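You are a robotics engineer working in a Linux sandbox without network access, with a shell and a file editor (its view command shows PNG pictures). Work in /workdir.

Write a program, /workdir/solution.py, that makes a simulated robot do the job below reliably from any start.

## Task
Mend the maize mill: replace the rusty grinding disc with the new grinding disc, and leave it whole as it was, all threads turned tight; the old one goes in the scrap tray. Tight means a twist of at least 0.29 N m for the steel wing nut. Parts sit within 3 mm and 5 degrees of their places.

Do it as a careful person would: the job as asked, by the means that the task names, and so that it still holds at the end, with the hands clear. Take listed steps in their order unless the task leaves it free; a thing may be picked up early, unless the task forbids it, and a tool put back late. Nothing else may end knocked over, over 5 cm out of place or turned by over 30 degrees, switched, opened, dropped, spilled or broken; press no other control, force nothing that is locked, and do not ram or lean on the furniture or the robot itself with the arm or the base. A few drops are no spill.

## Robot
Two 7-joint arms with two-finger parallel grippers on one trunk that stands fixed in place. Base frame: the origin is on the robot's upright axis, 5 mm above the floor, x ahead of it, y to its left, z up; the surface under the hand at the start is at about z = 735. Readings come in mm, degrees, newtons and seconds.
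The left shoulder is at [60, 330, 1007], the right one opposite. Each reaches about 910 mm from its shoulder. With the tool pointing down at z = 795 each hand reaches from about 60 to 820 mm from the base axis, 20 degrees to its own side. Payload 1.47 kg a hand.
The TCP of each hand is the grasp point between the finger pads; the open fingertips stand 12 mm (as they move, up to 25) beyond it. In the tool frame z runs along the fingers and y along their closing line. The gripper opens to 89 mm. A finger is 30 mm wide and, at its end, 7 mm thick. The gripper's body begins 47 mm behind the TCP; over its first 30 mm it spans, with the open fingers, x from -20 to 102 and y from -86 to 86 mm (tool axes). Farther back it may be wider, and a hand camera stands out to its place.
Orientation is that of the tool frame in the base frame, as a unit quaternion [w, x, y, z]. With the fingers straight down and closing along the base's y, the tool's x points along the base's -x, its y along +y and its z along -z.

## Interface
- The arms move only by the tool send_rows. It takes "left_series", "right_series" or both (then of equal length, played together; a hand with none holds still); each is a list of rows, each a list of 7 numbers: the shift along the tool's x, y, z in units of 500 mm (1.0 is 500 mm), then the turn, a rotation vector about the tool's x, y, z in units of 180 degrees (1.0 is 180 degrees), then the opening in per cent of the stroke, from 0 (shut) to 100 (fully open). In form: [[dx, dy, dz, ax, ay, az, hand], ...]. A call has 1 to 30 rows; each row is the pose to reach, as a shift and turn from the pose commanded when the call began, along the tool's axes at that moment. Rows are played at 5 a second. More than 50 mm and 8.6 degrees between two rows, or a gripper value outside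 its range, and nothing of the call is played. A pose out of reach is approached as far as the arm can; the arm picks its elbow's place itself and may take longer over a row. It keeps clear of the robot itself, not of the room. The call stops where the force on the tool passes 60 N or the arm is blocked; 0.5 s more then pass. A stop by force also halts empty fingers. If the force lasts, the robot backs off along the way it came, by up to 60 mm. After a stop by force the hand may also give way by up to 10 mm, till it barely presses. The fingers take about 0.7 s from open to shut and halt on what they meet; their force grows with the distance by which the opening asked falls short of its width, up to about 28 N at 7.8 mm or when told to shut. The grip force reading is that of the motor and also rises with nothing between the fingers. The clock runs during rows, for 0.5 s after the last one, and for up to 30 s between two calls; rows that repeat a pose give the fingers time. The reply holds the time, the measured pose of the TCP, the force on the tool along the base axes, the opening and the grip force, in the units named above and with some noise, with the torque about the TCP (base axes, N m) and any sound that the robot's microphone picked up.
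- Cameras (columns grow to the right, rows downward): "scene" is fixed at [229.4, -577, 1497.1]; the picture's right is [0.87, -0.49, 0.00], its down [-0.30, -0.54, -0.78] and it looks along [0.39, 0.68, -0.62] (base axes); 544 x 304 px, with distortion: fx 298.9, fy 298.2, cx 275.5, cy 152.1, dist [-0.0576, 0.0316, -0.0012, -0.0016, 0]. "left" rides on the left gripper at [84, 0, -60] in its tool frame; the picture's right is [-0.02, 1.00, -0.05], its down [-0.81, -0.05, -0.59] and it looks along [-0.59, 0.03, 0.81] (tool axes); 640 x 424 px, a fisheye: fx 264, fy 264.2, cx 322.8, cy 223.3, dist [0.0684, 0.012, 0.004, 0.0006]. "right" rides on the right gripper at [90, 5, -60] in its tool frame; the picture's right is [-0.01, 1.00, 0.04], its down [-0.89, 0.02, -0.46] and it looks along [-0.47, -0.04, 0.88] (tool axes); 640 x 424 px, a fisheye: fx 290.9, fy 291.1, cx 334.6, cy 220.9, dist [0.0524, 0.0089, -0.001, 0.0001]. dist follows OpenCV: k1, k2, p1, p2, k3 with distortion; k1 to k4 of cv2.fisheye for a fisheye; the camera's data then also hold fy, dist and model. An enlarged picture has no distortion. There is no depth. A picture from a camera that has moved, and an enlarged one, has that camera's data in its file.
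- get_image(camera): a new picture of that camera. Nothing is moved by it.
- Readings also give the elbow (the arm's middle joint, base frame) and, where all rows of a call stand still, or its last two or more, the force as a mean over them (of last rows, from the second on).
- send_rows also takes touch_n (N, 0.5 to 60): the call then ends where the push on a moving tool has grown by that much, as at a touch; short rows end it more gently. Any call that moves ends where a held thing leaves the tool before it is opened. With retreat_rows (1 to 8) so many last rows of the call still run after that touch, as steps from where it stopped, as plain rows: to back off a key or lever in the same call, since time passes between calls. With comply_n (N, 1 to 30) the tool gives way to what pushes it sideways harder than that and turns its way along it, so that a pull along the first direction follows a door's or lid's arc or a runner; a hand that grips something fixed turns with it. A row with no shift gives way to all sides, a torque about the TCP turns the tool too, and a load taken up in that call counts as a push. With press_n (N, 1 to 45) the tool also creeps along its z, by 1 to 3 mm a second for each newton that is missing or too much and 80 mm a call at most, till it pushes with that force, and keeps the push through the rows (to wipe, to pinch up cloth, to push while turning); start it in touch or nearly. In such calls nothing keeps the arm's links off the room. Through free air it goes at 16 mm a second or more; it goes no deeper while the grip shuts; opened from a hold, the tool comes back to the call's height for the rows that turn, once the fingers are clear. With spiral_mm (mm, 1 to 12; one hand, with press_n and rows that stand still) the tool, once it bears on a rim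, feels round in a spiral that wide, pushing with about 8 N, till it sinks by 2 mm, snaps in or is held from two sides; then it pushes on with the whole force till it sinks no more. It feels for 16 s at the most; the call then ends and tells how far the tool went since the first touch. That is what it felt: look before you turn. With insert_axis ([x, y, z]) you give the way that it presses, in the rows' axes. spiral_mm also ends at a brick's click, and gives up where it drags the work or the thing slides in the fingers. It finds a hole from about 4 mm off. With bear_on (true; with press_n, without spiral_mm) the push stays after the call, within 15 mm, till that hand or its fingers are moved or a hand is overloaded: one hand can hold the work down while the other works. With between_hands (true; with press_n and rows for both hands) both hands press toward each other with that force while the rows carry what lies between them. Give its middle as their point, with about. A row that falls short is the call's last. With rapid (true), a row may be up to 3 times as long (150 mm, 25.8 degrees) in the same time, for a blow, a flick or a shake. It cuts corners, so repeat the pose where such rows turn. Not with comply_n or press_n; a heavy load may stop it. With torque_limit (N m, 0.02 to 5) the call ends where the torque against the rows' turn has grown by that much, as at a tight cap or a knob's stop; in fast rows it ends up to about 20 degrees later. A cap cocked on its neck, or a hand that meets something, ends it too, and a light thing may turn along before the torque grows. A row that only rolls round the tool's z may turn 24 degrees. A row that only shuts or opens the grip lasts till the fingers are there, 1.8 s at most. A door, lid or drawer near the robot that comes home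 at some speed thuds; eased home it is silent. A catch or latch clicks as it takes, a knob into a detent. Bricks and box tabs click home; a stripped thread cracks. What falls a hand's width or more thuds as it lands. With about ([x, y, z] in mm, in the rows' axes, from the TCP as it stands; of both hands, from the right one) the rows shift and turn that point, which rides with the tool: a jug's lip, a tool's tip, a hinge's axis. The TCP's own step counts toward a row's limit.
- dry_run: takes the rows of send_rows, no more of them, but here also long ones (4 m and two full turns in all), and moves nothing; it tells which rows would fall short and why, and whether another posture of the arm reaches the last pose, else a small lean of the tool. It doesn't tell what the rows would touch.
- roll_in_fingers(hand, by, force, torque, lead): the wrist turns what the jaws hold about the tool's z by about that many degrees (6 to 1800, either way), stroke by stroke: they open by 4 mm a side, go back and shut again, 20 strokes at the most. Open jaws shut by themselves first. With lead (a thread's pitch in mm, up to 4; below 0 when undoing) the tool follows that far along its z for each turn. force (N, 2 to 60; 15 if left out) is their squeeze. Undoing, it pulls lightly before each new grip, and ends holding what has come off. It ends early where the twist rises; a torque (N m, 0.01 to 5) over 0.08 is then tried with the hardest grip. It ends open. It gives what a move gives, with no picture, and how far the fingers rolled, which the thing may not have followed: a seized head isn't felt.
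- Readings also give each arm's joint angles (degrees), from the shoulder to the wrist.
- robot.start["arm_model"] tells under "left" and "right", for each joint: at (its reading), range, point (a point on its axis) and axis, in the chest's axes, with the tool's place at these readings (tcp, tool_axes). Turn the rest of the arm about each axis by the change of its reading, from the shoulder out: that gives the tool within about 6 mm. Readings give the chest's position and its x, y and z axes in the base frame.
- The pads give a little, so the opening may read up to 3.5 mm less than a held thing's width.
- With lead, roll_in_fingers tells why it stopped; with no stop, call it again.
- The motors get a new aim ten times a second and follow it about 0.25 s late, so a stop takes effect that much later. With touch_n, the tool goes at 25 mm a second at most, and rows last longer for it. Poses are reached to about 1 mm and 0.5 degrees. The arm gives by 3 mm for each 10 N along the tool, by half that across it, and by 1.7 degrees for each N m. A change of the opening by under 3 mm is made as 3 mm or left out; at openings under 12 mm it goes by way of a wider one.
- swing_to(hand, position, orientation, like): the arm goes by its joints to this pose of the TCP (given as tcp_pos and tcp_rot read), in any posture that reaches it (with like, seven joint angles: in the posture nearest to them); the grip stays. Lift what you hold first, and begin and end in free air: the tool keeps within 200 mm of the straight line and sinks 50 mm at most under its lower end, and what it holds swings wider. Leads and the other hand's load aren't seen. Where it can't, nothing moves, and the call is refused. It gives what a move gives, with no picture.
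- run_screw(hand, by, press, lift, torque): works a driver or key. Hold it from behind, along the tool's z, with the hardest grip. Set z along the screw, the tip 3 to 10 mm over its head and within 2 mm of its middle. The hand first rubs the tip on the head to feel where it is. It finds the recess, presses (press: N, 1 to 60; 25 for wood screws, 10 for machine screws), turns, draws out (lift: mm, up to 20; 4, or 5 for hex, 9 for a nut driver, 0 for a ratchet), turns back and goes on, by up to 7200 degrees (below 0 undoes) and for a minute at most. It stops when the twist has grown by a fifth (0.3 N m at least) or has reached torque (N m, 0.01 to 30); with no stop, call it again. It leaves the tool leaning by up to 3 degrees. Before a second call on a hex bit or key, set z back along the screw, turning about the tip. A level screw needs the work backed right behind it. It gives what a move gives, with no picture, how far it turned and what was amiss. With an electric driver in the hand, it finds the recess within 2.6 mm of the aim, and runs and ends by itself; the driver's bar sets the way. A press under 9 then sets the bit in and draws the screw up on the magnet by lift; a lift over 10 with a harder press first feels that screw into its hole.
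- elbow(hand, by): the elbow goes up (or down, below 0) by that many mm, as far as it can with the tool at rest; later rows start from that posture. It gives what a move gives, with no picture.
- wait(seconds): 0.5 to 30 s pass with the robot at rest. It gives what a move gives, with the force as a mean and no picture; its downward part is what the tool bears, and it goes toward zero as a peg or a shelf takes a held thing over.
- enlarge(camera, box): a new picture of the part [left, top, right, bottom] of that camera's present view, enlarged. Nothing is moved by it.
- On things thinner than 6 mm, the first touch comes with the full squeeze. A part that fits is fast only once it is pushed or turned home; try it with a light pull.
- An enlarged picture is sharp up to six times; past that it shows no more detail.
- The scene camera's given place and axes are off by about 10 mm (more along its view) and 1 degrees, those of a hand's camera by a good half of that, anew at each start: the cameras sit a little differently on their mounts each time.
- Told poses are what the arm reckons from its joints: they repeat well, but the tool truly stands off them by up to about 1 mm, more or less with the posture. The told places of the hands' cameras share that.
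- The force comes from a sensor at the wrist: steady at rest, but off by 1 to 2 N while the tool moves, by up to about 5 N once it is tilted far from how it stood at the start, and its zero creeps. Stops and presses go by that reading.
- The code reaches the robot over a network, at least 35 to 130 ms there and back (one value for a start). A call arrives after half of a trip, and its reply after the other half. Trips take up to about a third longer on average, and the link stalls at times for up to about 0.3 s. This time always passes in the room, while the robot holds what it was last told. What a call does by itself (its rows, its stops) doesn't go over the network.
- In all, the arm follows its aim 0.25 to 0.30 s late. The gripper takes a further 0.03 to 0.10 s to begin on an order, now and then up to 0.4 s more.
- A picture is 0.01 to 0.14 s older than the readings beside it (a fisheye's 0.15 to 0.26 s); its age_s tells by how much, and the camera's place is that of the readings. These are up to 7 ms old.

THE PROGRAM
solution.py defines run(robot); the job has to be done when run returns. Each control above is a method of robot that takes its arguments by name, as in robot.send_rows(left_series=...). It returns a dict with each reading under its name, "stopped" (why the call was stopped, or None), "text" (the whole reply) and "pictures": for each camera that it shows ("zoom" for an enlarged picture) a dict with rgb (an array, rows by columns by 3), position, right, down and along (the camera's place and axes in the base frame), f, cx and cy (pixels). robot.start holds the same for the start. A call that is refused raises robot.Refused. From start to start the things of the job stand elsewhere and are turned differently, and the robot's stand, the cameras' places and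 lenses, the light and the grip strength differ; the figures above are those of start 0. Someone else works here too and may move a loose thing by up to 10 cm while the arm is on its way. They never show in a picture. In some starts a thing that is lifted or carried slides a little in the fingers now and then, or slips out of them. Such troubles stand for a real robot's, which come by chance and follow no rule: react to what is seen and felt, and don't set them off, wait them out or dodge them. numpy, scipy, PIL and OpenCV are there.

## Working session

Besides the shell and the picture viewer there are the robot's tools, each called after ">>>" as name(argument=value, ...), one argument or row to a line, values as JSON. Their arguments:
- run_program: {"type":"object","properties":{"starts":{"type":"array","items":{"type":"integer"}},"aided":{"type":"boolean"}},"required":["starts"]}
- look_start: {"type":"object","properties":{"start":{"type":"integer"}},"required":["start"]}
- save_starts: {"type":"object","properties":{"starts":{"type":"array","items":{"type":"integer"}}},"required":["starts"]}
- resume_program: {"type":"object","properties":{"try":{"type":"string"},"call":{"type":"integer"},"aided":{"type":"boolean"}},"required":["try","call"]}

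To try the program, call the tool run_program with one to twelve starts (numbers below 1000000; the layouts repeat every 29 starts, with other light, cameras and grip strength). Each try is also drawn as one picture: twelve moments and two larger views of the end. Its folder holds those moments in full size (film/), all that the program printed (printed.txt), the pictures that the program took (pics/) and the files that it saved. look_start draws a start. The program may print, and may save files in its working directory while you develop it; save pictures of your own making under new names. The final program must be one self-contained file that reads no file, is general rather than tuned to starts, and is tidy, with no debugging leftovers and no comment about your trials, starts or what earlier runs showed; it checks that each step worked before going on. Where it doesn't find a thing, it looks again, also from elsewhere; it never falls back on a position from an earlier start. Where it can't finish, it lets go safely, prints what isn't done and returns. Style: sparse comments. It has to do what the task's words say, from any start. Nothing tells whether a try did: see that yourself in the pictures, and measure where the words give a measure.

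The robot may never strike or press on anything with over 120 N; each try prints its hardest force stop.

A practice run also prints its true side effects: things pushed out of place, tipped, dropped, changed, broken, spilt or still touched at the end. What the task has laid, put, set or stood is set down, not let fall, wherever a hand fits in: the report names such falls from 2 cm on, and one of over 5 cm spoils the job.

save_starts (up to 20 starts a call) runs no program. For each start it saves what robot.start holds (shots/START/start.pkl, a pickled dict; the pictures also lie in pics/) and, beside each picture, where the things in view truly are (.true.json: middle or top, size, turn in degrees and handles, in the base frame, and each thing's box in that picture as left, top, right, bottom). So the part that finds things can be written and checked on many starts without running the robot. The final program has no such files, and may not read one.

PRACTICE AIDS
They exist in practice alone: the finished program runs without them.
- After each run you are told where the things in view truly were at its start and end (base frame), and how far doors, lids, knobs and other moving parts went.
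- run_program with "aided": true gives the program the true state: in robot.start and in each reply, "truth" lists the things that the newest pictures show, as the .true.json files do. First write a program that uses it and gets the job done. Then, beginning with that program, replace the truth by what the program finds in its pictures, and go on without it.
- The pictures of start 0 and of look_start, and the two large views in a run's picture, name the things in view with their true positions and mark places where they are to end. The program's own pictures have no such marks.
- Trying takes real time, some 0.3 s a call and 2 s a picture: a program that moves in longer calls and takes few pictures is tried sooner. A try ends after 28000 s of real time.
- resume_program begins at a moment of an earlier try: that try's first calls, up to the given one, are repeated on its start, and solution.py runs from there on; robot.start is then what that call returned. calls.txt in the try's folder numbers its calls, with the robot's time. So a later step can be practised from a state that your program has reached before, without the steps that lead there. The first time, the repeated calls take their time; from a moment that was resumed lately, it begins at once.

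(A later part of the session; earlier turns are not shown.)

>>> run_program(
  starts=[116,117,119,121,122,125,127,128,129,130,131,133],
  aided=true,
)

```text
start 116: the program ran to its end; ended at 1147 s after 584 calls; force stops 0; side effects: none; picture: runs/015_start116/film.png
truly, at the start (base frame, mm): new grinding disc middle [625.0, 311.0, 747.0], turned -102.0 degrees; brass thrust cup middle [656.0, 82.0, 887.0], turned -93.0 degrees; mill bridge middle [656.0, 82.0, 914.0], turned -93.0 degrees; steel wing nut middle [584.0, 87.0, 918.0], turned -93.0 degrees; steel wing nut middle [728.0, 78.0, 919.0], turned -158.0 degrees; rusty grinding disc middle [656.0, 82.0, 866.0], turned -93.0 degrees; scrap top [636.0, -217.0, 739.0], turned -96.0 degrees; tin of peaches middle [417.0, 412.0, 794.0], turned -134.0 degrees
truly, at the end (base frame, mm): new grinding disc middle [656.0, 82.0, 866.0], turned -94.0 degrees; brass thrust cup middle [657.0, 82.0, 887.0], turned -97.0 degrees; mill bridge middle [656.0, 82.0, 914.0], turned -94.0 degrees; steel wing nut middle [584.0, 87.0, 918.0], turned -101.0 degrees; steel wing nut middle [728.0, 78.0, 918.0], turned 108.0 degrees; rusty grinding disc middle [633.0, -217.0, 751.0], turned -94.0 degrees; scrap top [636.0, -217.0, 739.0], turned -96.0 degrees; tin of peaches middle [417.0, 412.0, 794.0], turned -134.0 degrees; toilet roll middle [426.0, -390.0, 782.0], turned -145.0 degrees
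The near wing nut is tight at 0.46 N m.
The far wing nut is tight at 0.57 N m.
The near wing nut is tight at 0.53 N m.
The mill is mended.

start 117: the program ran to its end; ended at 1147 s after 613 calls; force stops 0; side effects: none; picture: runs/015_start117/film.png
truly, at the start (base frame, mm): new grinding disc middle [534.0, 101.0, 758.0], turned -101.0 degrees; brass thrust cup middle [649.0, 14.0, 890.0], turned -88.0 degrees; mill bridge middle [649.0, 14.0, 916.0], turned -88.0 degrees; steel wing nut middle [581.0, 12.0, 922.0], turned 70.0 degrees; steel wing nut middle [717.0, 16.0, 920.0], turned -88.0 degrees; rusty grinding disc middle [649.0, 14.0, 870.0], turned -88.0 degrees; scrap top [529.0, -307.0, 752.0], turned -74.0 degrees
truly, at the end (base frame, mm): new grinding disc middle [650.0, 15.0, 870.0], turned -179.0 degrees; brass thrust cup middle [650.0, 14.0, 890.0], turned -89.0 degrees; mill bridge middle [649.0, 15.0, 916.0], turned -88.0 degrees; steel wing nut middle [581.0, 12.0, 920.0], turned 10.0 degrees; steel wing nut middle [717.0, 16.0, 920.0], turned -171.0 degrees; rusty grinding disc middle [527.0, -306.0, 763.0], turned -165.0 degrees; scrap top [529.0, -307.0, 752.0], turned -74.0 degrees; scrap tray middle [529.0, -307.0, 762.0], turned -74.0 degrees
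Trying again: the near wing nut did not get tight.
The near wing nut is tight at 0.50 N m.
The far wing nut is tight at 0.54 N m.
The near wing nut is tight at 0.50 N m.
The mill is mended.

start 119: the program ran to its end; ended at 1356 s after 693 calls; force stops 0; side effects: none; picture: runs/015_start119/film.png
truly, at the start (base frame, mm): new grinding disc middle [737.0, 180.0, 754.0], turned 107.0 degrees; brass thrust cup middle [636.0, 11.0, 878.0], turned -96.0 degrees; mill bridge middle [636.0, 11.0, 902.0], turned -96.0 degrees; steel wing nut middle [573.0, 18.0, 906.0], turned -96.0 degrees; steel wing nut middle [700.0, 5.0, 906.0], turned -96.0 degrees; rusty grinding disc middle [636.0, 11.0, 859.0], turned -96.0 degrees; scrap top [604.0, -235.0, 748.0], turned -100.0 degrees; box of flan powder middle [589.0, 265.0, 794.0], turned 11.0 degrees
truly, at the end (base frame, mm): new grinding disc middle [636.0, 11.0, 859.0], turned 175.0 degrees; brass thrust cup middle [636.0, 12.0, 878.0], turned -108.0 degrees; mill bridge middle [637.0, 11.0, 902.0], turned -96.0 degrees; steel wing nut middle [573.0, 18.0, 906.0], turned -143.0 degrees; steel wing nut middle [700.0, 5.0, 906.0], turned 69.0 degrees; rusty grinding disc middle [603.0, -234.0, 758.0], turned -145.0 degrees; scrap top [604.0, -235.0, 748.0], turned -100.0 degrees; box of flan powder middle [589.0, 265.0, 794.0], turned 11.0 degrees
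Trying again: the far wing nut did not come off.
The near wing nut is tight at 0.54 N m.
The far wing nut is tight at 0.46 N m.
The near wing nut is tight at 0.54 N m.
The mill is mended.

start 121: the program ran to its end; ended at 1193 s after 608 calls; force stops 0; side effects: none; picture: runs/015_start121/film.png
truly, at the start (base frame, mm): new grinding disc middle [580.0, 335.0, 749.0], turned -42.0 degrees; brass thrust cup middle [653.0, 108.0, 878.0], turned -91.0 degrees; mill bridge middle [653.0, 108.0, 903.0], turned -91.0 degrees; steel wing nut middle [587.0, 109.0, 906.0], turned -91.0 degrees; steel wing nut middle [719.0, 106.0, 906.0], turned -91.0 degrees; rusty grinding disc middle [653.0, 108.0, 858.0], turned -91.0 degrees; scrap top [716.0, -231.0, 743.0], turned -60.0 degrees
truly, at the end (base frame, mm): new grinding disc middle [653.0, 108.0, 858.0], turned -1.0 degrees; brass thrust cup middle [653.0, 108.0, 878.0], turned -121.0 degrees; mill bridge middle [654.0, 108.0, 903.0], turned -92.0 degrees; steel wing nut middle [587.0, 109.0, 906.0], turned -23.0 degrees; steel wing nut middle [719.0, 106.0, 906.0], turned -80.0 degrees; rusty grinding disc middle [715.0, -231.0, 753.0], turned 165.0 degrees; scrap top [716.0, -231.0, 743.0], turned -60.0 degrees; jar of honey middle [530.0, 504.0, 791.0], turned -8.0 degrees
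Trying again: the brass cup is not where it was.
The near wing nut is tight at 0.50 N m.
The far wing nut is tight at 0.47 N m.
The near wing nut is tight at 0.45 N m.
The mill is mended.

start 122: the program ran to its end; ended at 1307 s after 671 calls; force stops 0; side effects: none; picture: runs/015_start122/film.png
truly, at the start (base frame, mm): new grinding disc middle [394.0, 127.0, 759.0], turned 134.0 degrees; brass thrust cup middle [641.0, 69.0, 885.0], turned -85.0 degrees; mill bridge middle [641.0, 69.0, 910.0], turned -85.0 degrees; steel wing nut middle [576.0, 63.0, 915.0], turned 107.0 degrees; steel wing nut middle [706.0, 75.0, 914.0], turned -147.0 degrees; rusty grinding disc middle [641.0, 69.0, 866.0], turned -85.0 degrees; scrap top [651.0, -249.0, 753.0], turned -71.0 degrees
truly, at the end (base frame, mm): new grinding disc middle [641.0, 68.0, 866.0], turned -85.0 degrees; brass thrust cup middle [641.0, 68.0, 885.0], turned -85.0 degrees; mill bridge middle [642.0, 69.0, 910.0], turned -85.0 degrees; steel wing nut middle [576.0, 63.0, 913.0], turned 71.0 degrees; steel wing nut middle [706.0, 75.0, 913.0], turned -111.0 degrees; rusty grinding disc middle [650.0, -249.0, 763.0], turned -150.0 degrees; scrap top [651.0, -249.0, 753.0], turned -71.0 degrees; toilet roll middle [553.0, 300.0, 796.0], turned -65.0 degrees
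Trying again: the near wing nut slipped out of the fingers.
Trying again: the new disc slipped out of the fingers.
Trying again: the new disc slipped out of the fingers.
The near wing nut is tight at 0.49 N m.
The far wing nut is tight at 0.51 N m.
The near wing nut is tight at 0.48 N m.
The mill is mended.

start 125: the program ran to its end; ended at 959 s after 542 calls; force stops 0; side effects: none; picture: runs/015_start125/film.png
truly, at the start (base frame, mm): new grinding disc middle [425.0, 153.0, 750.0], turned -107.0 degrees; brass thrust cup middle [603.0, 123.0, 884.0], turned -94.0 degrees; mill bridge middle [603.0, 123.0, 910.0], turned -94.0 degrees; steel wing nut middle [534.0, 128.0, 914.0], turned -94.0 degrees; steel wing nut middle [672.0, 118.0, 914.0], turned -94.0 degrees; rusty grinding disc middle [603.0, 123.0, 864.0], turned -94.0 degrees; scrap top [606.0, -180.0, 743.0], turned -47.0 degrees
truly, at the end (base frame, mm): new grinding disc middle [603.0, 124.0, 864.0], turned 176.0 degrees; brass thrust cup middle [603.0, 124.0, 884.0], turned -94.0 degrees; mill bridge middle [603.0, 123.0, 910.0], turned -95.0 degrees; steel wing nut middle [534.0, 128.0, 914.0], turned -89.0 degrees; steel wing nut middle [672.0, 118.0, 914.0], turned -90.0 degrees; rusty grinding disc middle [606.0, -181.0, 754.0], turned -125.0 degrees; scrap top [606.0, -180.0, 743.0], turned -47.0 degrees; green plastic beaker middle [634.0, -443.0, 786.0], turned -30.0 degrees
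The near wing nut is tight at 0.53 N m.
The far wing nut is tight at 0.50 N m.
The near wing nut is tight at 0.47 N m.
The mill is mended.

start 127: the program ran to its end; ended at 941 s after 555 calls; force stops 0; side effects: none; picture: runs/015_start127/film.png
truly, at the start (base frame, mm): new grinding disc middle [457.0, 132.0, 752.0], turned 114.0 degrees; brass thrust cup middle [644.0, 135.0, 884.0], turned -93.0 degrees; mill bridge middle [644.0, 135.0, 910.0], turned -93.0 degrees; steel wing nut middle [576.0, 139.0, 914.0], turned -93.0 degrees; steel wing nut middle [712.0, 132.0, 914.0], turned -93.0 degrees; rusty grinding disc middle [644.0, 135.0, 864.0], turned -93.0 degrees; scrap top [698.0, -193.0, 745.0], turned -91.0 degrees
truly, at the end (base frame, mm): new grinding disc middle [644.0, 135.0, 864.0], turned 177.0 degrees; brass thrust cup middle [644.0, 135.0, 884.0], turned -93.0 degrees; mill bridge middle [644.0, 135.0, 910.0], turned -93.0 degrees; steel wing nut middle [576.0, 139.0, 914.0], turned -157.0 degrees; steel wing nut middle [712.0, 132.0, 914.0], turned -156.0 degrees; rusty grinding disc middle [698.0, -195.0, 756.0], turned -151.0 degrees; scrap top [698.0, -193.0, 745.0], turned -91.0 degrees; jar of honey middle [589.0, 319.0, 794.0], turned -67.0 degrees; toilet roll middle [617.0, -472.0, 789.0], turned -60.0 degrees; bottle of bleach middle [713.0, 435.0, 871.0], turned -11.0 degrees
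The near wing nut is tight at 0.46 N m.
The far wing nut is tight at 0.51 N m.
The near wing nut is tight at 0.55 N m.
The mill is mended.

start 128: the program ran to its end; ended at 959 s after 562 calls; force stops 0; side effects: none; picture: runs/015_start128/film.png
truly, at the start (base frame, mm): new grinding disc middle [517.0, 254.0, 748.0], turned 21.0 degrees; brass thrust cup middle [598.0, 86.0, 882.0], turned -89.0 degrees; mill bridge middle [598.0, 86.0, 908.0], turned -89.0 degrees; steel wing nut middle [530.0, 85.0, 912.0], turned 29.0 degrees; steel wing nut middle [667.0, 88.0, 913.0], turned -69.0 degrees; rusty grinding disc middle [598.0, 86.0, 862.0], turned -89.0 degrees; scrap top [577.0, -237.0, 741.0], turned -108.0 degrees
truly, at the end (base frame, mm): new grinding disc middle [599.0, 86.0, 862.0], turned 1.0 degrees; brass thrust cup middle [598.0, 86.0, 882.0], turned -89.0 degrees; mill bridge middle [599.0, 86.0, 908.0], turned -88.0 degrees; steel wing nut middle [530.0, 85.0, 912.0], turned -115.0 degrees; steel wing nut middle [667.0, 88.0, 912.0], turned -114.0 degrees; rusty grinding disc middle [579.0, -236.0, 752.0], turned -135.0 degrees; scrap top [578.0, -237.0, 741.0], turned -108.0 degrees
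Trying again: the near wing nut slipped out of the fingers.
The near wing nut is tight at 0.49 N m.
The far wing nut is tight at 0.47 N m.
The near wing nut is tight at 0.53 N m.
The mill is mended.

start 129: the program ran to its end; ended at 969 s after 559 calls; force stops 0; side effects: none; picture: runs/015_start129/film.png
truly, at the start (base frame, mm): new grinding disc middle [593.0, 332.0, 754.0], turned -130.0 degrees; brass thrust cup middle [633.0, 162.0, 883.0], turned -90.0 degrees; mill bridge middle [633.0, 162.0, 909.0], turned -90.0 degrees; steel wing nut middle [566.0, 162.0, 914.0], turned -33.0 degrees; steel wing nut middle [699.0, 163.0, 912.0], turned -90.0 degrees; rusty grinding disc middle [633.0, 162.0, 864.0], turned -90.0 degrees; scrap top [579.0, -135.0, 748.0], turned -111.0 degrees
truly, at the end (base frame, mm): new grinding disc middle [633.0, 162.0, 864.0], turned 180.0 degrees; mill bridge middle [633.0, 162.0, 909.0], turned -89.0 degrees; steel wing nut middle [566.0, 162.0, 912.0], turned -139.0 degrees; steel wing nut middle [699.0, 163.0, 912.0], turned -109.0 degrees; rusty grinding disc middle [579.0, -135.0, 758.0], turned -125.0 degrees; scrap top [579.0, -135.0, 748.0], turned -111.0 degrees; bottle of bleach middle [661.0, -434.0, 873.0], turned -44.0 degrees
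Trying again: the near wing nut is not where it was.
The near wing nut is tight at 0.48 N m.
The far wing nut is tight at 0.45 N m.
The near wing nut is tight at 0.48 N m.
The mill is mended.

start 130: the program ran to its end; ended at 984 s after 566 calls; force stops 0; side effects: none; picture: runs/015_start130/film.png
truly, at the start (base frame, mm): new grinding disc middle [479.0, 101.0, 741.0], turned -168.0 degrees; brass thrust cup middle [627.0, 108.0, 866.0], turned -96.0 degrees; mill bridge middle [627.0, 108.0, 890.0], turned -96.0 degrees; steel wing nut middle [563.0, 114.0, 895.0], turned 138.0 degrees; steel wing nut middle [691.0, 101.0, 896.0], turned -160.0 degrees; rusty grinding disc middle [627.0, 108.0, 847.0], turned -96.0 degrees; scrap top [618.0, -183.0, 735.0], turned -119.0 degrees
truly, at the end (base frame, mm): new grinding disc middle [626.0, 108.0, 847.0], turned -4.0 degrees; brass thrust cup middle [627.0, 107.0, 866.0], turned -96.0 degrees; mill bridge middle [627.0, 107.0, 890.0], turned -95.0 degrees; steel wing nut middle [563.0, 114.0, 894.0], turned -27.0 degrees; steel wing nut middle [691.0, 101.0, 894.0], turned -29.0 degrees; rusty grinding disc middle [617.0, -183.0, 746.0], turned -150.0 degrees; scrap top [618.0, -183.0, 735.0], turned -119.0 degrees
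The near wing nut is tight at 0.48 N m.
The far wing nut is tight at 0.46 N m.
The near wing nut is tight at 0.46 N m.
The mill is mended.

start 131: the program ran to its end; ended at 1152 s after 618 calls; force stops 0; side effects: none; picture: runs/015_start131/film.png
truly, at the start (base frame, mm): new grinding disc middle [479.0, 153.0, 749.0], turned -52.0 degrees; brass thrust cup middle [646.0, 99.0, 880.0], turned -91.0 degrees; mill bridge middle [646.0, 99.0, 906.0], turned -91.0 degrees; steel wing nut middle [578.0, 100.0, 909.0], turned -91.0 degrees; steel wing nut middle [713.0, 97.0, 909.0], turned -91.0 degrees; rusty grinding disc middle [646.0, 99.0, 860.0], turned -91.0 degrees; scrap top [744.0, -218.0, 742.0], turned -91.0 degrees; jar of honey middle [649.0, 292.0, 790.0], turned 152.0 degrees
truly, at the end (base frame, mm): new grinding disc middle [646.0, 98.0, 860.0], turned -1.0 degrees; brass thrust cup middle [645.0, 99.0, 880.0], turned -92.0 degrees; mill bridge middle [645.0, 98.0, 906.0], turned -91.0 degrees; steel wing nut middle [578.0, 100.0, 909.0], turned -1.0 degrees; steel wing nut middle [713.0, 97.0, 909.0], turned 179.0 degrees; rusty grinding disc middle [744.0, -219.0, 753.0], turned -163.0 degrees; scrap top [744.0, -218.0, 742.0], turned -91.0 degrees; blue plastic beaker middle [579.0, -455.0, 786.0], turned 1.0 degrees
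Trying again: the rusty disc slipped out of the fingers.
Trying again: the brass cup is not where it was.
The near wing nut is tight at 0.48 N m.
The far wing nut is tight at 0.53 N m.
The near wing nut is tight at 0.46 N m.
The mill is mended.

start 133: the program ran to its end; ended at 867 s after 505 calls; force stops 0; side effects: none; picture: runs/015_start133/film.png
truly, at the start (base frame, mm): new grinding disc middle [460.0, 32.0, 757.0], turned -150.0 degrees; brass thrust cup middle [595.0, 167.0, 886.0], turned -83.0 degrees; mill bridge middle [595.0, 167.0, 912.0], turned -83.0 degrees; steel wing nut middle [529.0, 159.0, 915.0], turned -83.0 degrees; steel wing nut middle [662.0, 175.0, 916.0], turned 41.0 degrees; rusty grinding disc middle [595.0, 167.0, 867.0], turned -83.0 degrees; scrap top [499.0, -147.0, 750.0], turned -60.0 degrees; scrap tray middle [499.0, -147.0, 760.0], turned -60.0 degrees; bottle of bleach middle [525.0, 437.0, 876.0], turned 108.0 degrees
truly, at the end (base frame, mm): new grinding disc middle [595.0, 167.0, 867.0], turned -83.0 degrees; brass thrust cup middle [596.0, 166.0, 886.0], turned -80.0 degrees; mill bridge middle [596.0, 167.0, 912.0], turned -83.0 degrees; steel wing nut middle [529.0, 159.0, 915.0], turned 4.0 degrees; steel wing nut middle [662.0, 175.0, 915.0], turned 3.0 degrees; rusty grinding disc middle [498.0, -147.0, 761.0], turned -120.0 degrees; scrap top [500.0, -147.0, 750.0], turned -60.0 degrees; bottle of bleach middle [525.0, 437.0, 876.0], turned 108.0 degrees
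The near wing nut is tight at 0.51 N m.
The far wing nut is tight at 0.46 N m.
The near wing nut is tight at 0.47 N m.
The mill is mended.
```

```bash
cd /workdir && ls && ls src dev && wc -l src/* && dev/S 015 | head -120
```

```text
__pycache__
dev
pics
runs
shots
solution.py
src
start0
dev:
F
G.json
L
S
X.json
base.py
build.sh
cal.py
cal2.py
cal3.py
dbg.py
ed.py
exp1.py
geo.py
geofit.py
lib.py
log.py
off.py
reach.py
s.jpg
sheet.py
summ.py
t1.py
t2.py
t3.py
t4.py
t5.py
t6.py
t7.py
topple.py

src:
a_head.py
b_arm.py
c_vision.py
d_models.py
e_table.py
f_hand.py
g_bench.py
h_nuts.py
i_job.py
   87 src/a_head.py
  186 src/b_arm.py
  287 src/c_vision.py
  111 src/d_models.py
  153 src/e_table.py
  161 src/f_hand.py
  248 src/g_bench.py
   69 src/h_nuts.py
  374 src/i_job.py
 1676 total
== 015_start116 1147.0 584 END swings 6 refused 0 spiral 1
== 015_start117 1146.5 613 END swings 6 refused 0 spiral 0
 807.9 445 TROUBLE the near wing nut did not get tight
== 015_start119 1356.3 693 END swings 6 refused 0 spiral 2
 533.1 251 TROUBLE the far wing nut did not come off
== 015_start121 1192.7 608 END swings 6 refused 0 spiral 2
 656.0 326 = seen False brass cup score 0.01 [437.5 171.4 738.5] y-29.8 t0.0 TRUE d [-1.5 59.4 -0.5] y-120.0 t0
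 656.0 326 TROUBLE the brass cup is not where it was
 656.0 326 > search left brass cup
 659.6 329 = seen False brass cup score 0.01 [437.5 171.4 738.5] y-29.8 t0.0 TRUE d [-1.5 59.4 -0.5] y-120.0 t0
== 015_start122 1306.7 671 END swings 6 refused 0 spiral 1
 201.9 107 TROUBLE the near wing nut slipped out of the fingers
 201.9 107 > search left near wing nut
 205.9 110 = seen False near wing nut score 0.03 [467.8 -60.2 936.5] y60.0 t0.2 TRUE d [ 66.8 12.8 195.5] y-161.0 t102
 234.7 122 > stand_up left near wing nut
 660.8 339 TROUBLE the new disc slipped out of the fingers
 660.8 339 > search left new disc
 665.4 342 = seen False new disc score 0.16 [471. 110.8 936.8] y60.0 t0.5 TRUE d [ 43. -9.2 188.8] y140.0 t0
 705.8 363 TROUBLE the new disc slipped out of the fingers
== 015_start125  959.1 542 END swings 6 refused 0 spiral 1
== 015_start127  940.7 555 END swings 6 refused 0 spiral 1
== 015_start128  958.7 562 END swings 6 refused 0 spiral 1
 581.1 342 TROUBLE the near wing nut slipped out of the fingers
 581.1 342 > search left near wing nut
 584.5 345 = seen False near wing nut score 0.26 [500.4 114.2 935.8] y60.7 t0.4 TRUE d [ 87.4 142.2 198.8] y29.0 t0
 607.4 357 = seen False near wing nut score 0.19 [500.4 114.2 935.8] y60.7 t0.4 TRUE d [ 87.4 142.2 198.8] y29.0 t0
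== 015_start129  969.4 559 END swings 6 refused 0 spiral 0
 578.7 339 = seen False near wing nut score 0.03 [448. 275.4 744.1] y90.1 t0.0 TRUE d [ 41. -47.6 1.1] y85.0 t0
 578.7 339 TROUBLE the near wing nut is not where it was
 578.7 339 > search left near wing nut
 582.5 342 = seen False near wing nut score 0.04 [448. 275.4 744.1] y90.1 t0.0 TRUE d [ 41. -47.6 1.1] y85.0 t0
== 015_start130  984.0 566 END swings 6 refused 0 spiral 9
== 015_start131 1151.6 618 END swings 6 refused 0 spiral 2
 568.0 293 TROUBLE the rusty disc slipped out of the fingers
 570.3 295 > search right rusty disc
 617.8 328 = seen False brass cup score 0.03 [425.2 58.2 738. ] y0.2 t0.0 TRUE d [-73.8 48.2 -0. ] y-90.0 t0
 617.8 328 TROUBLE the brass cup is not where it was
 617.8 328 > search left brass cup
 620.9 331 = seen False brass cup score 0.03 [425.2 58.2 738. ] y0.2 t0.0 TRUE d [-73.8 48.2 -0. ] y-90.0 t0
== 015_start133  867.3 505 END swings 6 refused 0 spiral 1
```

```bash
cd /workdir && cat src/a_head.py src/b_arm.py src/c_vision.py
```

```text
"""Replace the rusty grinding disc of the maize mill.

Parts are found by fitting edge models to pictures from the hand cameras. The left hand
takes the mill apart and rebuilds it; the right hand serves the scrap tray.
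Lengths are in mm, angles in degrees. Part dimensions are those of a mill of scale 1.
"""
from functools import lru_cache
from typing import NamedTuple

import cv2
import numpy as np
from scipy import ndimage
from scipy.spatial import ConvexHull
from scipy.spatial.transform import Rotation

UP = np.array([0., 0., 1.])
DOWN = np.diag([-1., 1., -1.])
STROKE = 88.7
POOR_FIT, GOOD_FIT = .48, .58


class Trouble(Exception):
    """A step did not work; it may be tried again."""


def vec(*v):
    return np.array(v, float)


def unit(v):
    return v / np.maximum(np.linalg.norm(v, axis=-1, keepdims=True), 1e-9)


def rot(v):
    return cv2.Rodrigues(np.radians(np.asarray(v, float)))[0]


def rotvec(R):
    return np.degrees(Rotation.from_matrix(R).as_rotvec())


def rot_z(a):
    return rot([0, 0, a])


def heading(v):
    return float(np.degrees(np.arctan2(v[1], v[0])))


def wrap(a, period=360.):
    return (a + period / 2) % period - period / 2


class Pose:
    def __init__(self, p=(0, 0, 0), R=None):
        self.p = np.array(p, float)
        self.R = np.eye(3) if R is None else R

    def __mul__(self, other):
        return Pose(self.p + self.R @ other.p, self.R @ other.R)

    def __call__(self, points):
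        return np.asarray(points, float) @ self.R.T + self.p

    def inv(self):
        return Pose(-self.R.T @ self.p, self.R.T)

    def shifted(self, d):
        return Pose(self.p + d, self.R)

    def raised(self, h):
        return self.shifted(h * UP)

    def at_height(self, z):
        return self.raised(z - self.p[2])

    @property
    def yaw(self):
        return heading(self.R[:, 0])

    @property
    def tilt(self):
        return float(np.degrees(np.arccos(np.clip(self.R[2, 2], -1, 1))))


def upright(p, yaw):
    return Pose(p, rot_z(yaw))


# ---------------------------------------------------------------- arms

UPPER_ARM, FOREARM = 297.7, 351.1


def tip_reach(width):
    """How far the fingertips stand beyond the TCP at this opening."""
    return float(np.sqrt(55 ** 2 - (35.47 - (STROKE - width) / 2) ** 2) - 30.04)


def tool_rotation(yaw, lean=(0, 0, 0)):
    return rot(lean) @ rot_z(yaw) @ DOWN


def split_rotation(R):
    """Yaw and lean (a level rotation vector) of a tool rotation."""
    axis = vec(R[1, 2], -R[0, 2], 0)
    lean = unit(axis) * np.degrees(np.arctan2(np.linalg.norm(axis), -R[2, 2]))
    return heading((rot(-lean) @ R @ DOWN)[:, 0]), lean


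@lru_cache(None)
def hand_outline(width):
    """Points on the underside of fingers, links, body, camera and wrist, in the tool frame."""
    tip, y = tip_reach(width), width / 2
    patches = [(-15, 15, y, y + 7, tip), (-9, 9, y + 7, y + 15, tip - 12), (-18, 18, y, y + 26, tip - 38),
               (-20, 20, 0, max(y + 42, 68), -47), (-37, 37, 0, 50, -65), (30, 104, 0, 18, -47),
               (-57, -37, 0, 25, -85), (-45, 45, 0, 45, -150)]
    half = np.array([(x, y, z) for x0, x1, y0, y1, z in patches for x in np.linspace(x0, x1, int((x1 - x0) / 12) + 2)
                     for y in np.linspace(y0, y1, int((y1 - y0) / 12) + 2)])
    return np.vstack([half, half * (1, -1, 1)])


class Arm:
    """aim is the pose last commanded, as far as it is known; pose is the measured one."""

    def __init__(self, robot, side):
        self.robot, self.side = robot, side
        self.sign = 1 if side == 'left' else -1
        self.shoulder = vec(*robot.start['arm_model'][side]['point'][0]) + robot.start['chest position']
        self.read(robot.start)
        self.aim = self.pose
        self.opening = self.width

    def read(self, reply):
        w, x, y, z = reply[self.side + '_tcp_rot']
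        self.pose = Pose(reply[self.side + '_tcp_pos'], Rotation.from_quat([x, y, z, w]).as_matrix())
        width = reply[self.side + '_grip_width']
        self.width = STROKE if width > STROKE - 1.2 else width
        self.force = vec(*reply[self.side + '_ft_force'])
        self.moment = vec(*reply[self.side + '_moment'])
        self.joints = reply[self.side + '_joint angles']
        self.elbow = vec(*reply[self.side + '_elbow'])
        self.stopped, self.text = reply['stopped'], reply['text']

    def bearing(self, p):
        return heading(p - self.shoulder)

    def middle_yaw(self, p):
        """The tool's yaw at which the last joint is in the middle of its range."""
        return self.bearing(p) + 180 * self.sign

    def wrist_turn(self, pose):
        return wrap(split_rotation(pose.R)[0] - self.middle_yaw(pose.p))

    def over(self, p, wrist_turn):
        return Pose(p, tool_rotation(self.middle_yaw(vec(*p)) + wrist_turn))

    def wrist(self, pose):
        z = pose.R[:, 2]
        flange = pose.p - 246.8 * z
        out = flange - self.shoulder
        return flange - 76 * unit(out - z * (out @ z))

    def slack(self, pose):
        """Arm length to spare at this pose."""
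        return UPPER_ARM + FOREARM - float(np.linalg.norm(self.wrist(pose) - self.shoulder))

    def cramped(self, pose):
        """The wrist would be close to a shoulder, or bent backward."""
        line = self.wrist(pose) - self.shoulder
        length, side = np.linalg.norm(line), unit(np.cross(UP, line))
        if min(length, np.linalg.norm(self.wrist(pose) - self.shoulder * (1, -1, 1))) < 230:
            return True
        dip = np.degrees(np.arccos(min(1, (length ** 2 + FOREARM ** 2 - UPPER_ARM ** 2) / (2 * length * FOREARM)))) + 13
        return np.cross(rot(side * dip) @ unit(line), pose.R[:, 2]) @ side < .1

    def outward(self, p):
        """Axis about which a lean of the tool gains reach."""
        return rot_z(self.bearing(p)) @ (0, -1, 0)

    def leaned(self, pose, slack=10):
        """The pose, leaned as much as it takes to reach it."""
        for _ in range(40):
            if self.slack(pose) < slack:
                pose = Pose(pose.p, rot(self.outward(pose.p)) @ pose.R)
        return pose

    def forearm(self, pose):
        """Points on the underside of the forearm, with the elbow up."""
        wrist = self.wrist(pose)
        line = wrist + np.arange(-40, 161, 20)[:, None] * unit(self.shoulder - wrist) - 55 * UP
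        return np.vstack([line + d * self.outward(pose.p) for d in (-40, -20, 0, 20, 40)])

    def between(self, a, b, step=45., turn=8.):
        """Poses from a to b, turning the way the last joint allows."""
        (_, la), (_, lb) = split_rotation(a.R), split_rotation(b.R)
        ya, yb = (self.middle_yaw(c.p) + self.wrist_turn(c) for c in (a, b))
        n = max(np.linalg.norm(b.p - a.p) / step, (abs(yb - ya) + np.linalg.norm(lb - la)) / turn, 1)
        ts = np.linspace(0, 1, int(np.ceil(n - 1e-6)) + 1)[1:]
        return [Pose(a.p + t * (b.p - a.p), tool_rotation(ya + t * (yb - ya), la + t * (lb - la))) for t in ts]

    def play(self, steps, **options):
        """Run through poses and openings; False if the motion was stopped or fell short."""
        for first in range(0, len(steps), 30):
            back, pose, rows = self.aim.inv(), self.aim, []
            for step in steps[first:first + 30]:
                if isinstance(step, Pose):
                    pose = step
                else:
                    self.opening = float(np.clip(step, 0, STROKE))
                d = back * pose
                row = np.r_[d.p / 500, rotvec(d.R) / 180, 100 * self.opening / STROKE]
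                rows.append([round(float(v), 7) for v in row])
            self.read(self.robot.send_rows(**{self.side + '_series': rows}, **options))
            failed = self.stopped or 'out of reach' in self.text
            self.aim = self.pose if failed or 'press_n' in options or 'comply_n' in options else pose
            if failed:
                return False
        return True

    def move(self, *goals, step=45., turn=8., hold=0, **options):
        steps, last = [], self.aim
        for goal in goals:
            if isinstance(goal, Pose):
                steps += self.between(last, goal, step, turn)
                last = goal
            else:
                steps.append(goal)
        return self.play(steps + [last] * hold, **options)

    def settle(self, goal, within=.4):
        """Go to a nearby pose in free air, correcting for what the arm misses it by."""
        for _ in range(3):
            if np.linalg.norm(self.pose.p - goal.p) > within or np.linalg.norm(rotvec(self.pose.R.T @ goal.R)) > within:
                self.aim = self.pose
                self.move(goal, step=10, turn=5, hold=1)
        self.aim = self.pose

    def jaws(self, opening):
        self.play([opening])
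        return self.width

    @property
    def wound_up(self):
        """Upper arm or forearm have rolled far round, which costs reach."""
        return abs(self.joints[2]) > 80 or abs(self.joints[4]) > 110

    @property
    def stretched(self):
        return self.joints[3] < 35

    def swing(self, goal):
        """Go by the joints to a pose high in free air, arriving in the plain posture with the elbow up."""
        x, y, z, w = Rotation.from_matrix(goal.R).as_quat().tolist()
        like = [-self.sign * self.bearing(goal.p), 0, 0, 88, 0, 90, self.sign * self.wrist_turn(goal)]
        try:
            self.read(self.robot.swing_to(hand=self.side, position=goal.p.tolist(), orientation=[w, x, y, z], like=like))
            self.aim = self.pose
        except self.robot.Refused:
            pass
        self.move(goal, hold=1)

    def raise_elbow(self):
        axis = unit(self.wrist(self.pose) - self.shoulder)
        out = self.elbow - self.shoulder
        out -= axis * (out @ axis)
        missing = np.linalg.norm(out) * np.hypot(*axis[:2]) - out[2]
        if missing > .1 * np.linalg.norm(out) + 5:
            try:
                self.read(self.robot.elbow(hand=self.side, by=round(float(min(.9 * missing, 150)))))
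                self.aim = self.pose
            except self.robot.Refused:
                pass


# ---------------------------------------------------------------- edge models and their fit

class Shape:
    """Sharp edges, round bodies (for their outlines) and convex solids (for what they hide)."""

    def __init__(self, spacing=2.):
        self.spacing = spacing
        self.points, self.tangents = np.zeros((0, 3)), np.zeros((0, 3))
        self.cones, self.solids, self.hulls = [], [], []

    def edge(self, points, tangents):
        self.points = np.vstack([self.points, points])
        self.tangents = np.vstack([self.tangents, np.broadcast_to(tangents, points.shape)])

    def spread(self, length, least=1):
        n = max(least, int(length / self.spacing + .37))
        return (np.arange(n)[:, None] + .5) / n

    def line(self, a, b):
        a, b = vec(*a), vec(*b)
        self.edge(a + self.spread(np.linalg.norm(b - a)) * (b - a), unit(b - a))

    def loop(self, corners):
        for a, b in zip(corners, np.roll(corners, 1, 0)):
            self.line(a, b)

    def circle(self, r, z, x=0.):
        a = 2 * np.pi * self.spread(2 * np.pi * r, 24)
        self.edge(np.c_[x + r * np.cos(a), r * np.sin(a), z + 0 * a], np.c_[-np.sin(a), np.cos(a), 0 * a])

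    def solid(self, corners):
        self.hulls.append(corners)
        self.solids.append(np.unique(np.round(ConvexHull(corners).equations, 4), axis=0))

    def cone(self, r0, z0, r1, z1, x=0., rims=(True, True)):
        for r, z, wanted in ((r0, z0, rims[0]), (r1, z1, rims[1])):
            if wanted:
                self.circle(r, z, x)
        self.cones.append((x, r0, z0, r1, z1))
        a = np.arange(20) * np.pi / 10
        self.solid(np.vstack([np.c_[x + r * np.cos(a), r * np.sin(a), z + 0 * a] for r, z in ((r0, z0), (r1, z1))]))

    def prism(self, face, depth, edges=True):
        face = np.array(face, float)
        if edges:
            self.loop(face)
            self.loop(face + depth)
            for p in face:
                self.line(p, p + depth)
        self.solid(np.vstack([face, face + depth]))

    def box(self, xs, ys, zs, edges=True):
        face = [(xs[i], ys[j], zs[0]) for i, j in ((0, 0), (1, 0), (1, 1), (0, 1))]
        self.prism(face, vec(0, 0, zs[1] - zs[0]), edges)

    def edges_from(self, eye):
        points, tangents = [self.points], [self.tangents]
        for x, r0, z0, r1, z1 in self.cones:
            d = eye[:2] - (x, 0)
            cosine = (r0 + (r1 - r0) * (eye[2] - z0) / (z1 - z0)) / max(np.hypot(*d), 1e-6)
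            if abs(cosine) < .95:
                for side in (-1, 1):
                    a = np.arctan2(d[1], d[0]) + side * np.arccos(cosine)
                    lo, hi = (vec(x + r * np.cos(a), r * np.sin(a), z) for r, z in ((r0, z0), (r1, z1)))
                    t = self.spread(abs(z1 - z0))
                    points.append(lo + t * (hi - lo))
                    tangents.append(unit(hi - lo) + 0 * t)
        return np.vstack(points), np.vstack(tangents)

    def hides(self, eye, points, shrink=.25):
        hidden = np.zeros(len(points), bool)
        for planes in self.solids:
            at_eye = planes[:, :3] @ eye + planes[:, 3] + shrink
            slope = (points - eye) @ planes[:, :3].T
            t = -at_eye / np.where(np.abs(slope) < 1e-9, 1e-9, slope)
            hidden |= np.where(slope <= -1e-9, t, 0).max(1).clip(0) < np.where(slope > -1e-9, t, 1).min(1).clip(None, 1)
        return hidden


class Item:
    """A shape at a pose. play is the spread allowed in a fit: shift, turn (along axes) and size."""

    def __init__(self, shape, pose, scale=1., play=None, axes=None):
        self.shape, self.pose, self.scale = shape, pose, scale
        self.play = np.zeros(7)
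        if play is not None:
            self.play[:len(play)] = play
        self.axes = np.eye(3) if axes is None else axes
        self.score = 0.

    def local(self, points):
        return self.pose.inv()(points) / self.scale

    def world(self, points):
        return self.pose(np.asarray(points) * self.scale)

    def corners(self):
        return self.world(np.vstack(self.shape.hulls))

    def guess(self, pose=None, play=None, axes=None):
        return Item(self.shape, pose or self.pose, self.scale, play, axes)

    def hides(self, eye, points, shrink=.25):
        return self.shape.hides(self.local(eye), self.local(points), shrink)

    def visible_edges(self, eye, others=()):
        points, tangents = self.shape.edges_from(self.local(eye))
        keep = ~self.shape.hides(self.local(eye), points)
        points, tangents = self.world(points[keep]), tangents[keep] @ self.pose.R.T
        keep = np.linalg.norm(np.cross(tangents, unit(points - eye)), axis=1) > .25
        for other in others:
            if other is not self:
                keep &= ~other.hides(eye, points)
        return points[keep], tangents[keep]


class View:
    """A picture of a hand camera. mount holds its shift and turn against its told place."""

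    def __init__(self, picture, tool, width, mount):
        self.rgb, self.tool, self.width, self.mount = np.ascontiguousarray(picture['rgb']), tool, width, mount
        u, _, vt = np.linalg.svd(np.c_[picture['right'], picture['down'], picture['along']])
        self.told = Pose(picture['position'], u @ vt)
        self.focal = vec(picture['f'], picture.get('fy', picture['f']))
        self.centre = vec(picture['cx'], picture['cy'])
        self.lens = picture['dist'] if picture.get('model') == 'fisheye' else None
        self.size = vec(*self.rgb.shape[1::-1])
        self.smoothed, self.carried = {}, []

    @property
    def camera(self):
        return Pose(self.told.p + self.tool.R @ self.mount[:3], rot(self.tool.R @ self.mount[3:]) @ self.told.R)

    def mount_effect(self, points, across):
        """How far points seem to move along a direction for a change of each mount term."""
        return -np.c_[across @ self.tool.R, np.radians(np.cross(points - self.camera.p, across)) @ self.tool.R]

    def bend(self, angle):
        return angle * (1 + sum(k * angle ** (2 * i + 2) for i, k in enumerate(self.lens)))

    def pixels(self, rays):
        if self.lens is None:
            return rays[..., :2] / np.maximum(rays[..., 2:], 1e-3) * self.focal + self.centre
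        off = np.maximum(np.linalg.norm(rays[..., :2], axis=-1, keepdims=True), 1e-9)
        return rays[..., :2] / off * self.bend(np.arctan2(off, rays[..., 2:])) * self.focal + self.centre

    def project(self, points):
        return self.pixels(self.camera.inv()(points))

    def rays(self, pixels):
        q = (np.asarray(pixels, float) - self.centre) / self.focal
        off = np.maximum(np.linalg.norm(q, axis=-1, keepdims=True), 1e-9)
        angles = np.linspace(0, 1.6, 200)
        angle = np.arctan(off) if self.lens is None else np.interp(off, self.bend(angles), angles)
        return np.concatenate([q / off * np.sin(angle), np.cos(angle)], -1) @ self.camera.R.T

    def on_level(self, pixels, z):
        eye, rays = self.camera.p, self.rays(pixels)
        return eye + rays * (z - eye[2]) / np.minimum(rays[..., 2:], -1e-3)

    def inside(self, pixels, border=3):
        return np.all((pixels > border) & (pixels < self.size - 1 - border), axis=-1)

    def image(self, blur):
        """Smoothed picture on a scale where contrast hardly depends on brightness."""
        blur = float(2 ** (np.round(2 * np.log2(max(blur, 1.))) / 2))
        if blur not in self.smoothed:
            self.smoothed = {blur: np.log(cv2.GaussianBlur(self.rgb.astype(np.float32), (0, 0), .8 * blur) + 25)}
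        return self.smoothed[blur], blur

    def fingers(self):
        place = Pose([0, self.width / 2, tip_reach(self.width)])
        return [Item(FINGER, self.tool * Pose(R=rot_z(a)) * place) for a in (0, 180)]


def sample(image, pixels):
    flat = pixels.reshape(-1, 2).astype(np.float32)
    grid = np.resize(flat, (-(-len(flat) // 1024), 1024, 2))
    values = cv2.remap(image, grid, None, cv2.INTER_LINEAR, borderMode=cv2.BORDER_REPLICATE)
    return values.reshape((-1,) + image.shape[2:])[:len(flat)].reshape(pixels.shape[:-1] + image.shape[2:])


def edge_candidates(view, points, tangents, reach):
    """For each model point: the strongest picture edges across it, as offsets in mm along a direction."""
    at = view.project(points)
    keep = view.inside(at)
    points, tangents, at = points[keep], tangents[keep], at[keep]
    if len(points) < 3:
        return None
    across = unit(np.cross(tangents, points - view.camera.p))
    along = unit(view.project(points + .1 * tangents) - at)
    normal = np.c_[-along[:, 1], along[:, 0]]
    gain = np.sum((view.project(points + .1 * across) - at) * normal, 1) / .1
    density = float(np.median(np.abs(gain)))
    image, step = view.image(max(reach * density / 16, .2 * density))
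    n = int(np.ceil(reach * density / step)) + 3
    line = at[:, None] + step * np.arange(-n, n + 1)[None, :, None] * normal[:, None]
    profile = sum(sample(image, line + k * step * along[:, None]) for k in (-1.5, 0, 1.5)) / 3
    slope = np.linalg.norm(profile[:, 2:] - profile[:, :-2], axis=2)
    lo, mid, hi = slope[:, :-2], slope[:, 1:-1], slope[:, 2:]
    offset = np.arange(2 - n, n - 1) + .5 * (lo - hi) / np.minimum(lo - 2 * mid + hi, -1e-9)
    strength = np.where((mid > lo) & (mid >= hi), mid ** 2 / (mid ** 2 + .1 ** 2), 0)
    best = np.argsort(-strength, 1)[:, :5]
    offset, strength = np.take_along_axis(offset, best, 1).clip(-n, n), np.take_along_axis(strength, best, 1)
    return points, across, offset * step / gain[:, None], strength, np.full(len(points), step / density)


def match_weights(offset, strength, shift, spread):
    """Soft choice among each point's candidate edges: the offset aimed at and the trust in it."""
    near = strength * np.exp(-.5 * ((offset - shift[:, None]) / spread[:, None]) ** 2)
    total = near.sum(1)
    return (near * offset).sum(1) / np.maximum(total, 1e-12), total / (total + .15), near.max(1)


def fit(items, views, reaches=(6, 3, 1.5), around=(), calibrate=False):
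    """Move the items (and, to calibrate, the camera mount) till their edges lie on the pictures' edges."""
    mount = views[0].mount
    play = np.concatenate([i.play for i in items] + [vec(5, 5, 5, .8, .8, .8) * calibrate])
    free = play > 0
    moved = np.r_[np.zeros(7 * len(items)), mount]
    for reach in reaches:
        blocks = []
        for view in views:
            eye, fingers = view.camera.p, view.fingers()
            scene = [*items, *around, *fingers]
            for k, item in enumerate(items + fingers * calibrate):
                found = edge_candidates(view, *item.visible_edges(eye, scene), reach)
                if found is None:
                    continue
                points, across = found[:2]
                J = np.zeros((len(points), len(play)))
                if k < len(items):
                    arm = points - item.pose.p
                    J[:, 7 * k:7 * k + 7] = np.c_[across @ item.axes, np.radians(np.cross(arm, across)) @ item.axes,
                                                  np.sum(arm * across, 1)]
                J[:, -6:] = view.mount_effect(points, across)
                blocks.append((J[:, free], *found[2:], np.full(len(points), k)))
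        for item in items:
            item.score = 0.
        if not blocks:
            break
        J, offset, strength, grain, owner = (np.concatenate(b) for b in zip(*blocks))
        change = np.zeros(free.sum())
        for width in np.geomspace(.5, .15, 10) * reach:
            spread = np.maximum(width, .7 * grain)
            goal, trust, _ = match_weights(offset, strength, J @ change, spread)
            weight = trust / (3 * spread) ** 2
            change = np.linalg.solve((J.T * weight) @ J + np.diag(play[free] ** -2.),
                                     (J.T * weight) @ goal - moved[free] / play[free] ** 2)
        support = match_weights(offset, strength, J @ change, np.maximum(.4, grain))[2]
        step = np.zeros(len(play))
        step[free] = change
        moved += step
        mount += step[-6:]
        for k, item in enumerate(items):
            d = step[7 * k:7 * k + 7]
            item.pose = Pose(item.pose.p + item.axes @ d[:3], rot(item.axes @ d[3:6]) @ item.pose.R)
            item.scale *= 1 + d[6]
            item.score = float(support[owner == k].sum() / (np.sum(owner == k) + 10))
    return items[0] if items else None


def best_fit(guesses, views, reaches=(6, 3), around=()):
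    """The guess that fits best after each has been fitted roughly and the best three finely."""
    rough = sorted((fit([g], views, reaches, around) for g in guesses), key=lambda g: -g.score)
    return max((fit([g], views, (3, 1.5, 1), around) for g in rough[:3]), key=lambda g: g.score)


def calibrate_on_fingers(views):
    """Set the camera's mount from where the dark fingers show in its pictures."""
    mount = views[0].mount
    shifts = np.mgrid[-18:19:2, -18:19:2, -18:19:2].reshape(3, -1).T.astype(float)
    contrast = np.zeros(len(shifts))
    for view in views:
        grey = np.log(cv2.GaussianBlur(view.rgb.max(2).astype(np.float32), (0, 0), 3).clip(25, 110))
        camera = view.camera
        for finger in view.fingers():
            points, tangents = finger.visible_edges(camera.p)
            out = unit(np.cross(tangents, points - camera.p))
            out *= np.sign(np.sum(out * (points - finger.world([0, 4, -20])), 1))[:, None]
            for side in (-1, 1):
                rays = camera.inv()(points + 1.5 * side * out) - (shifts @ view.tool.R.T @ camera.R)[:, None]
                contrast += side * sample(grey, view.pixels(rays)).sum(1)
    mount[:3] += shifts[contrast.argmax()]
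    fit([], views, (3, 2, 1.2, 1), calibrate=True)
```

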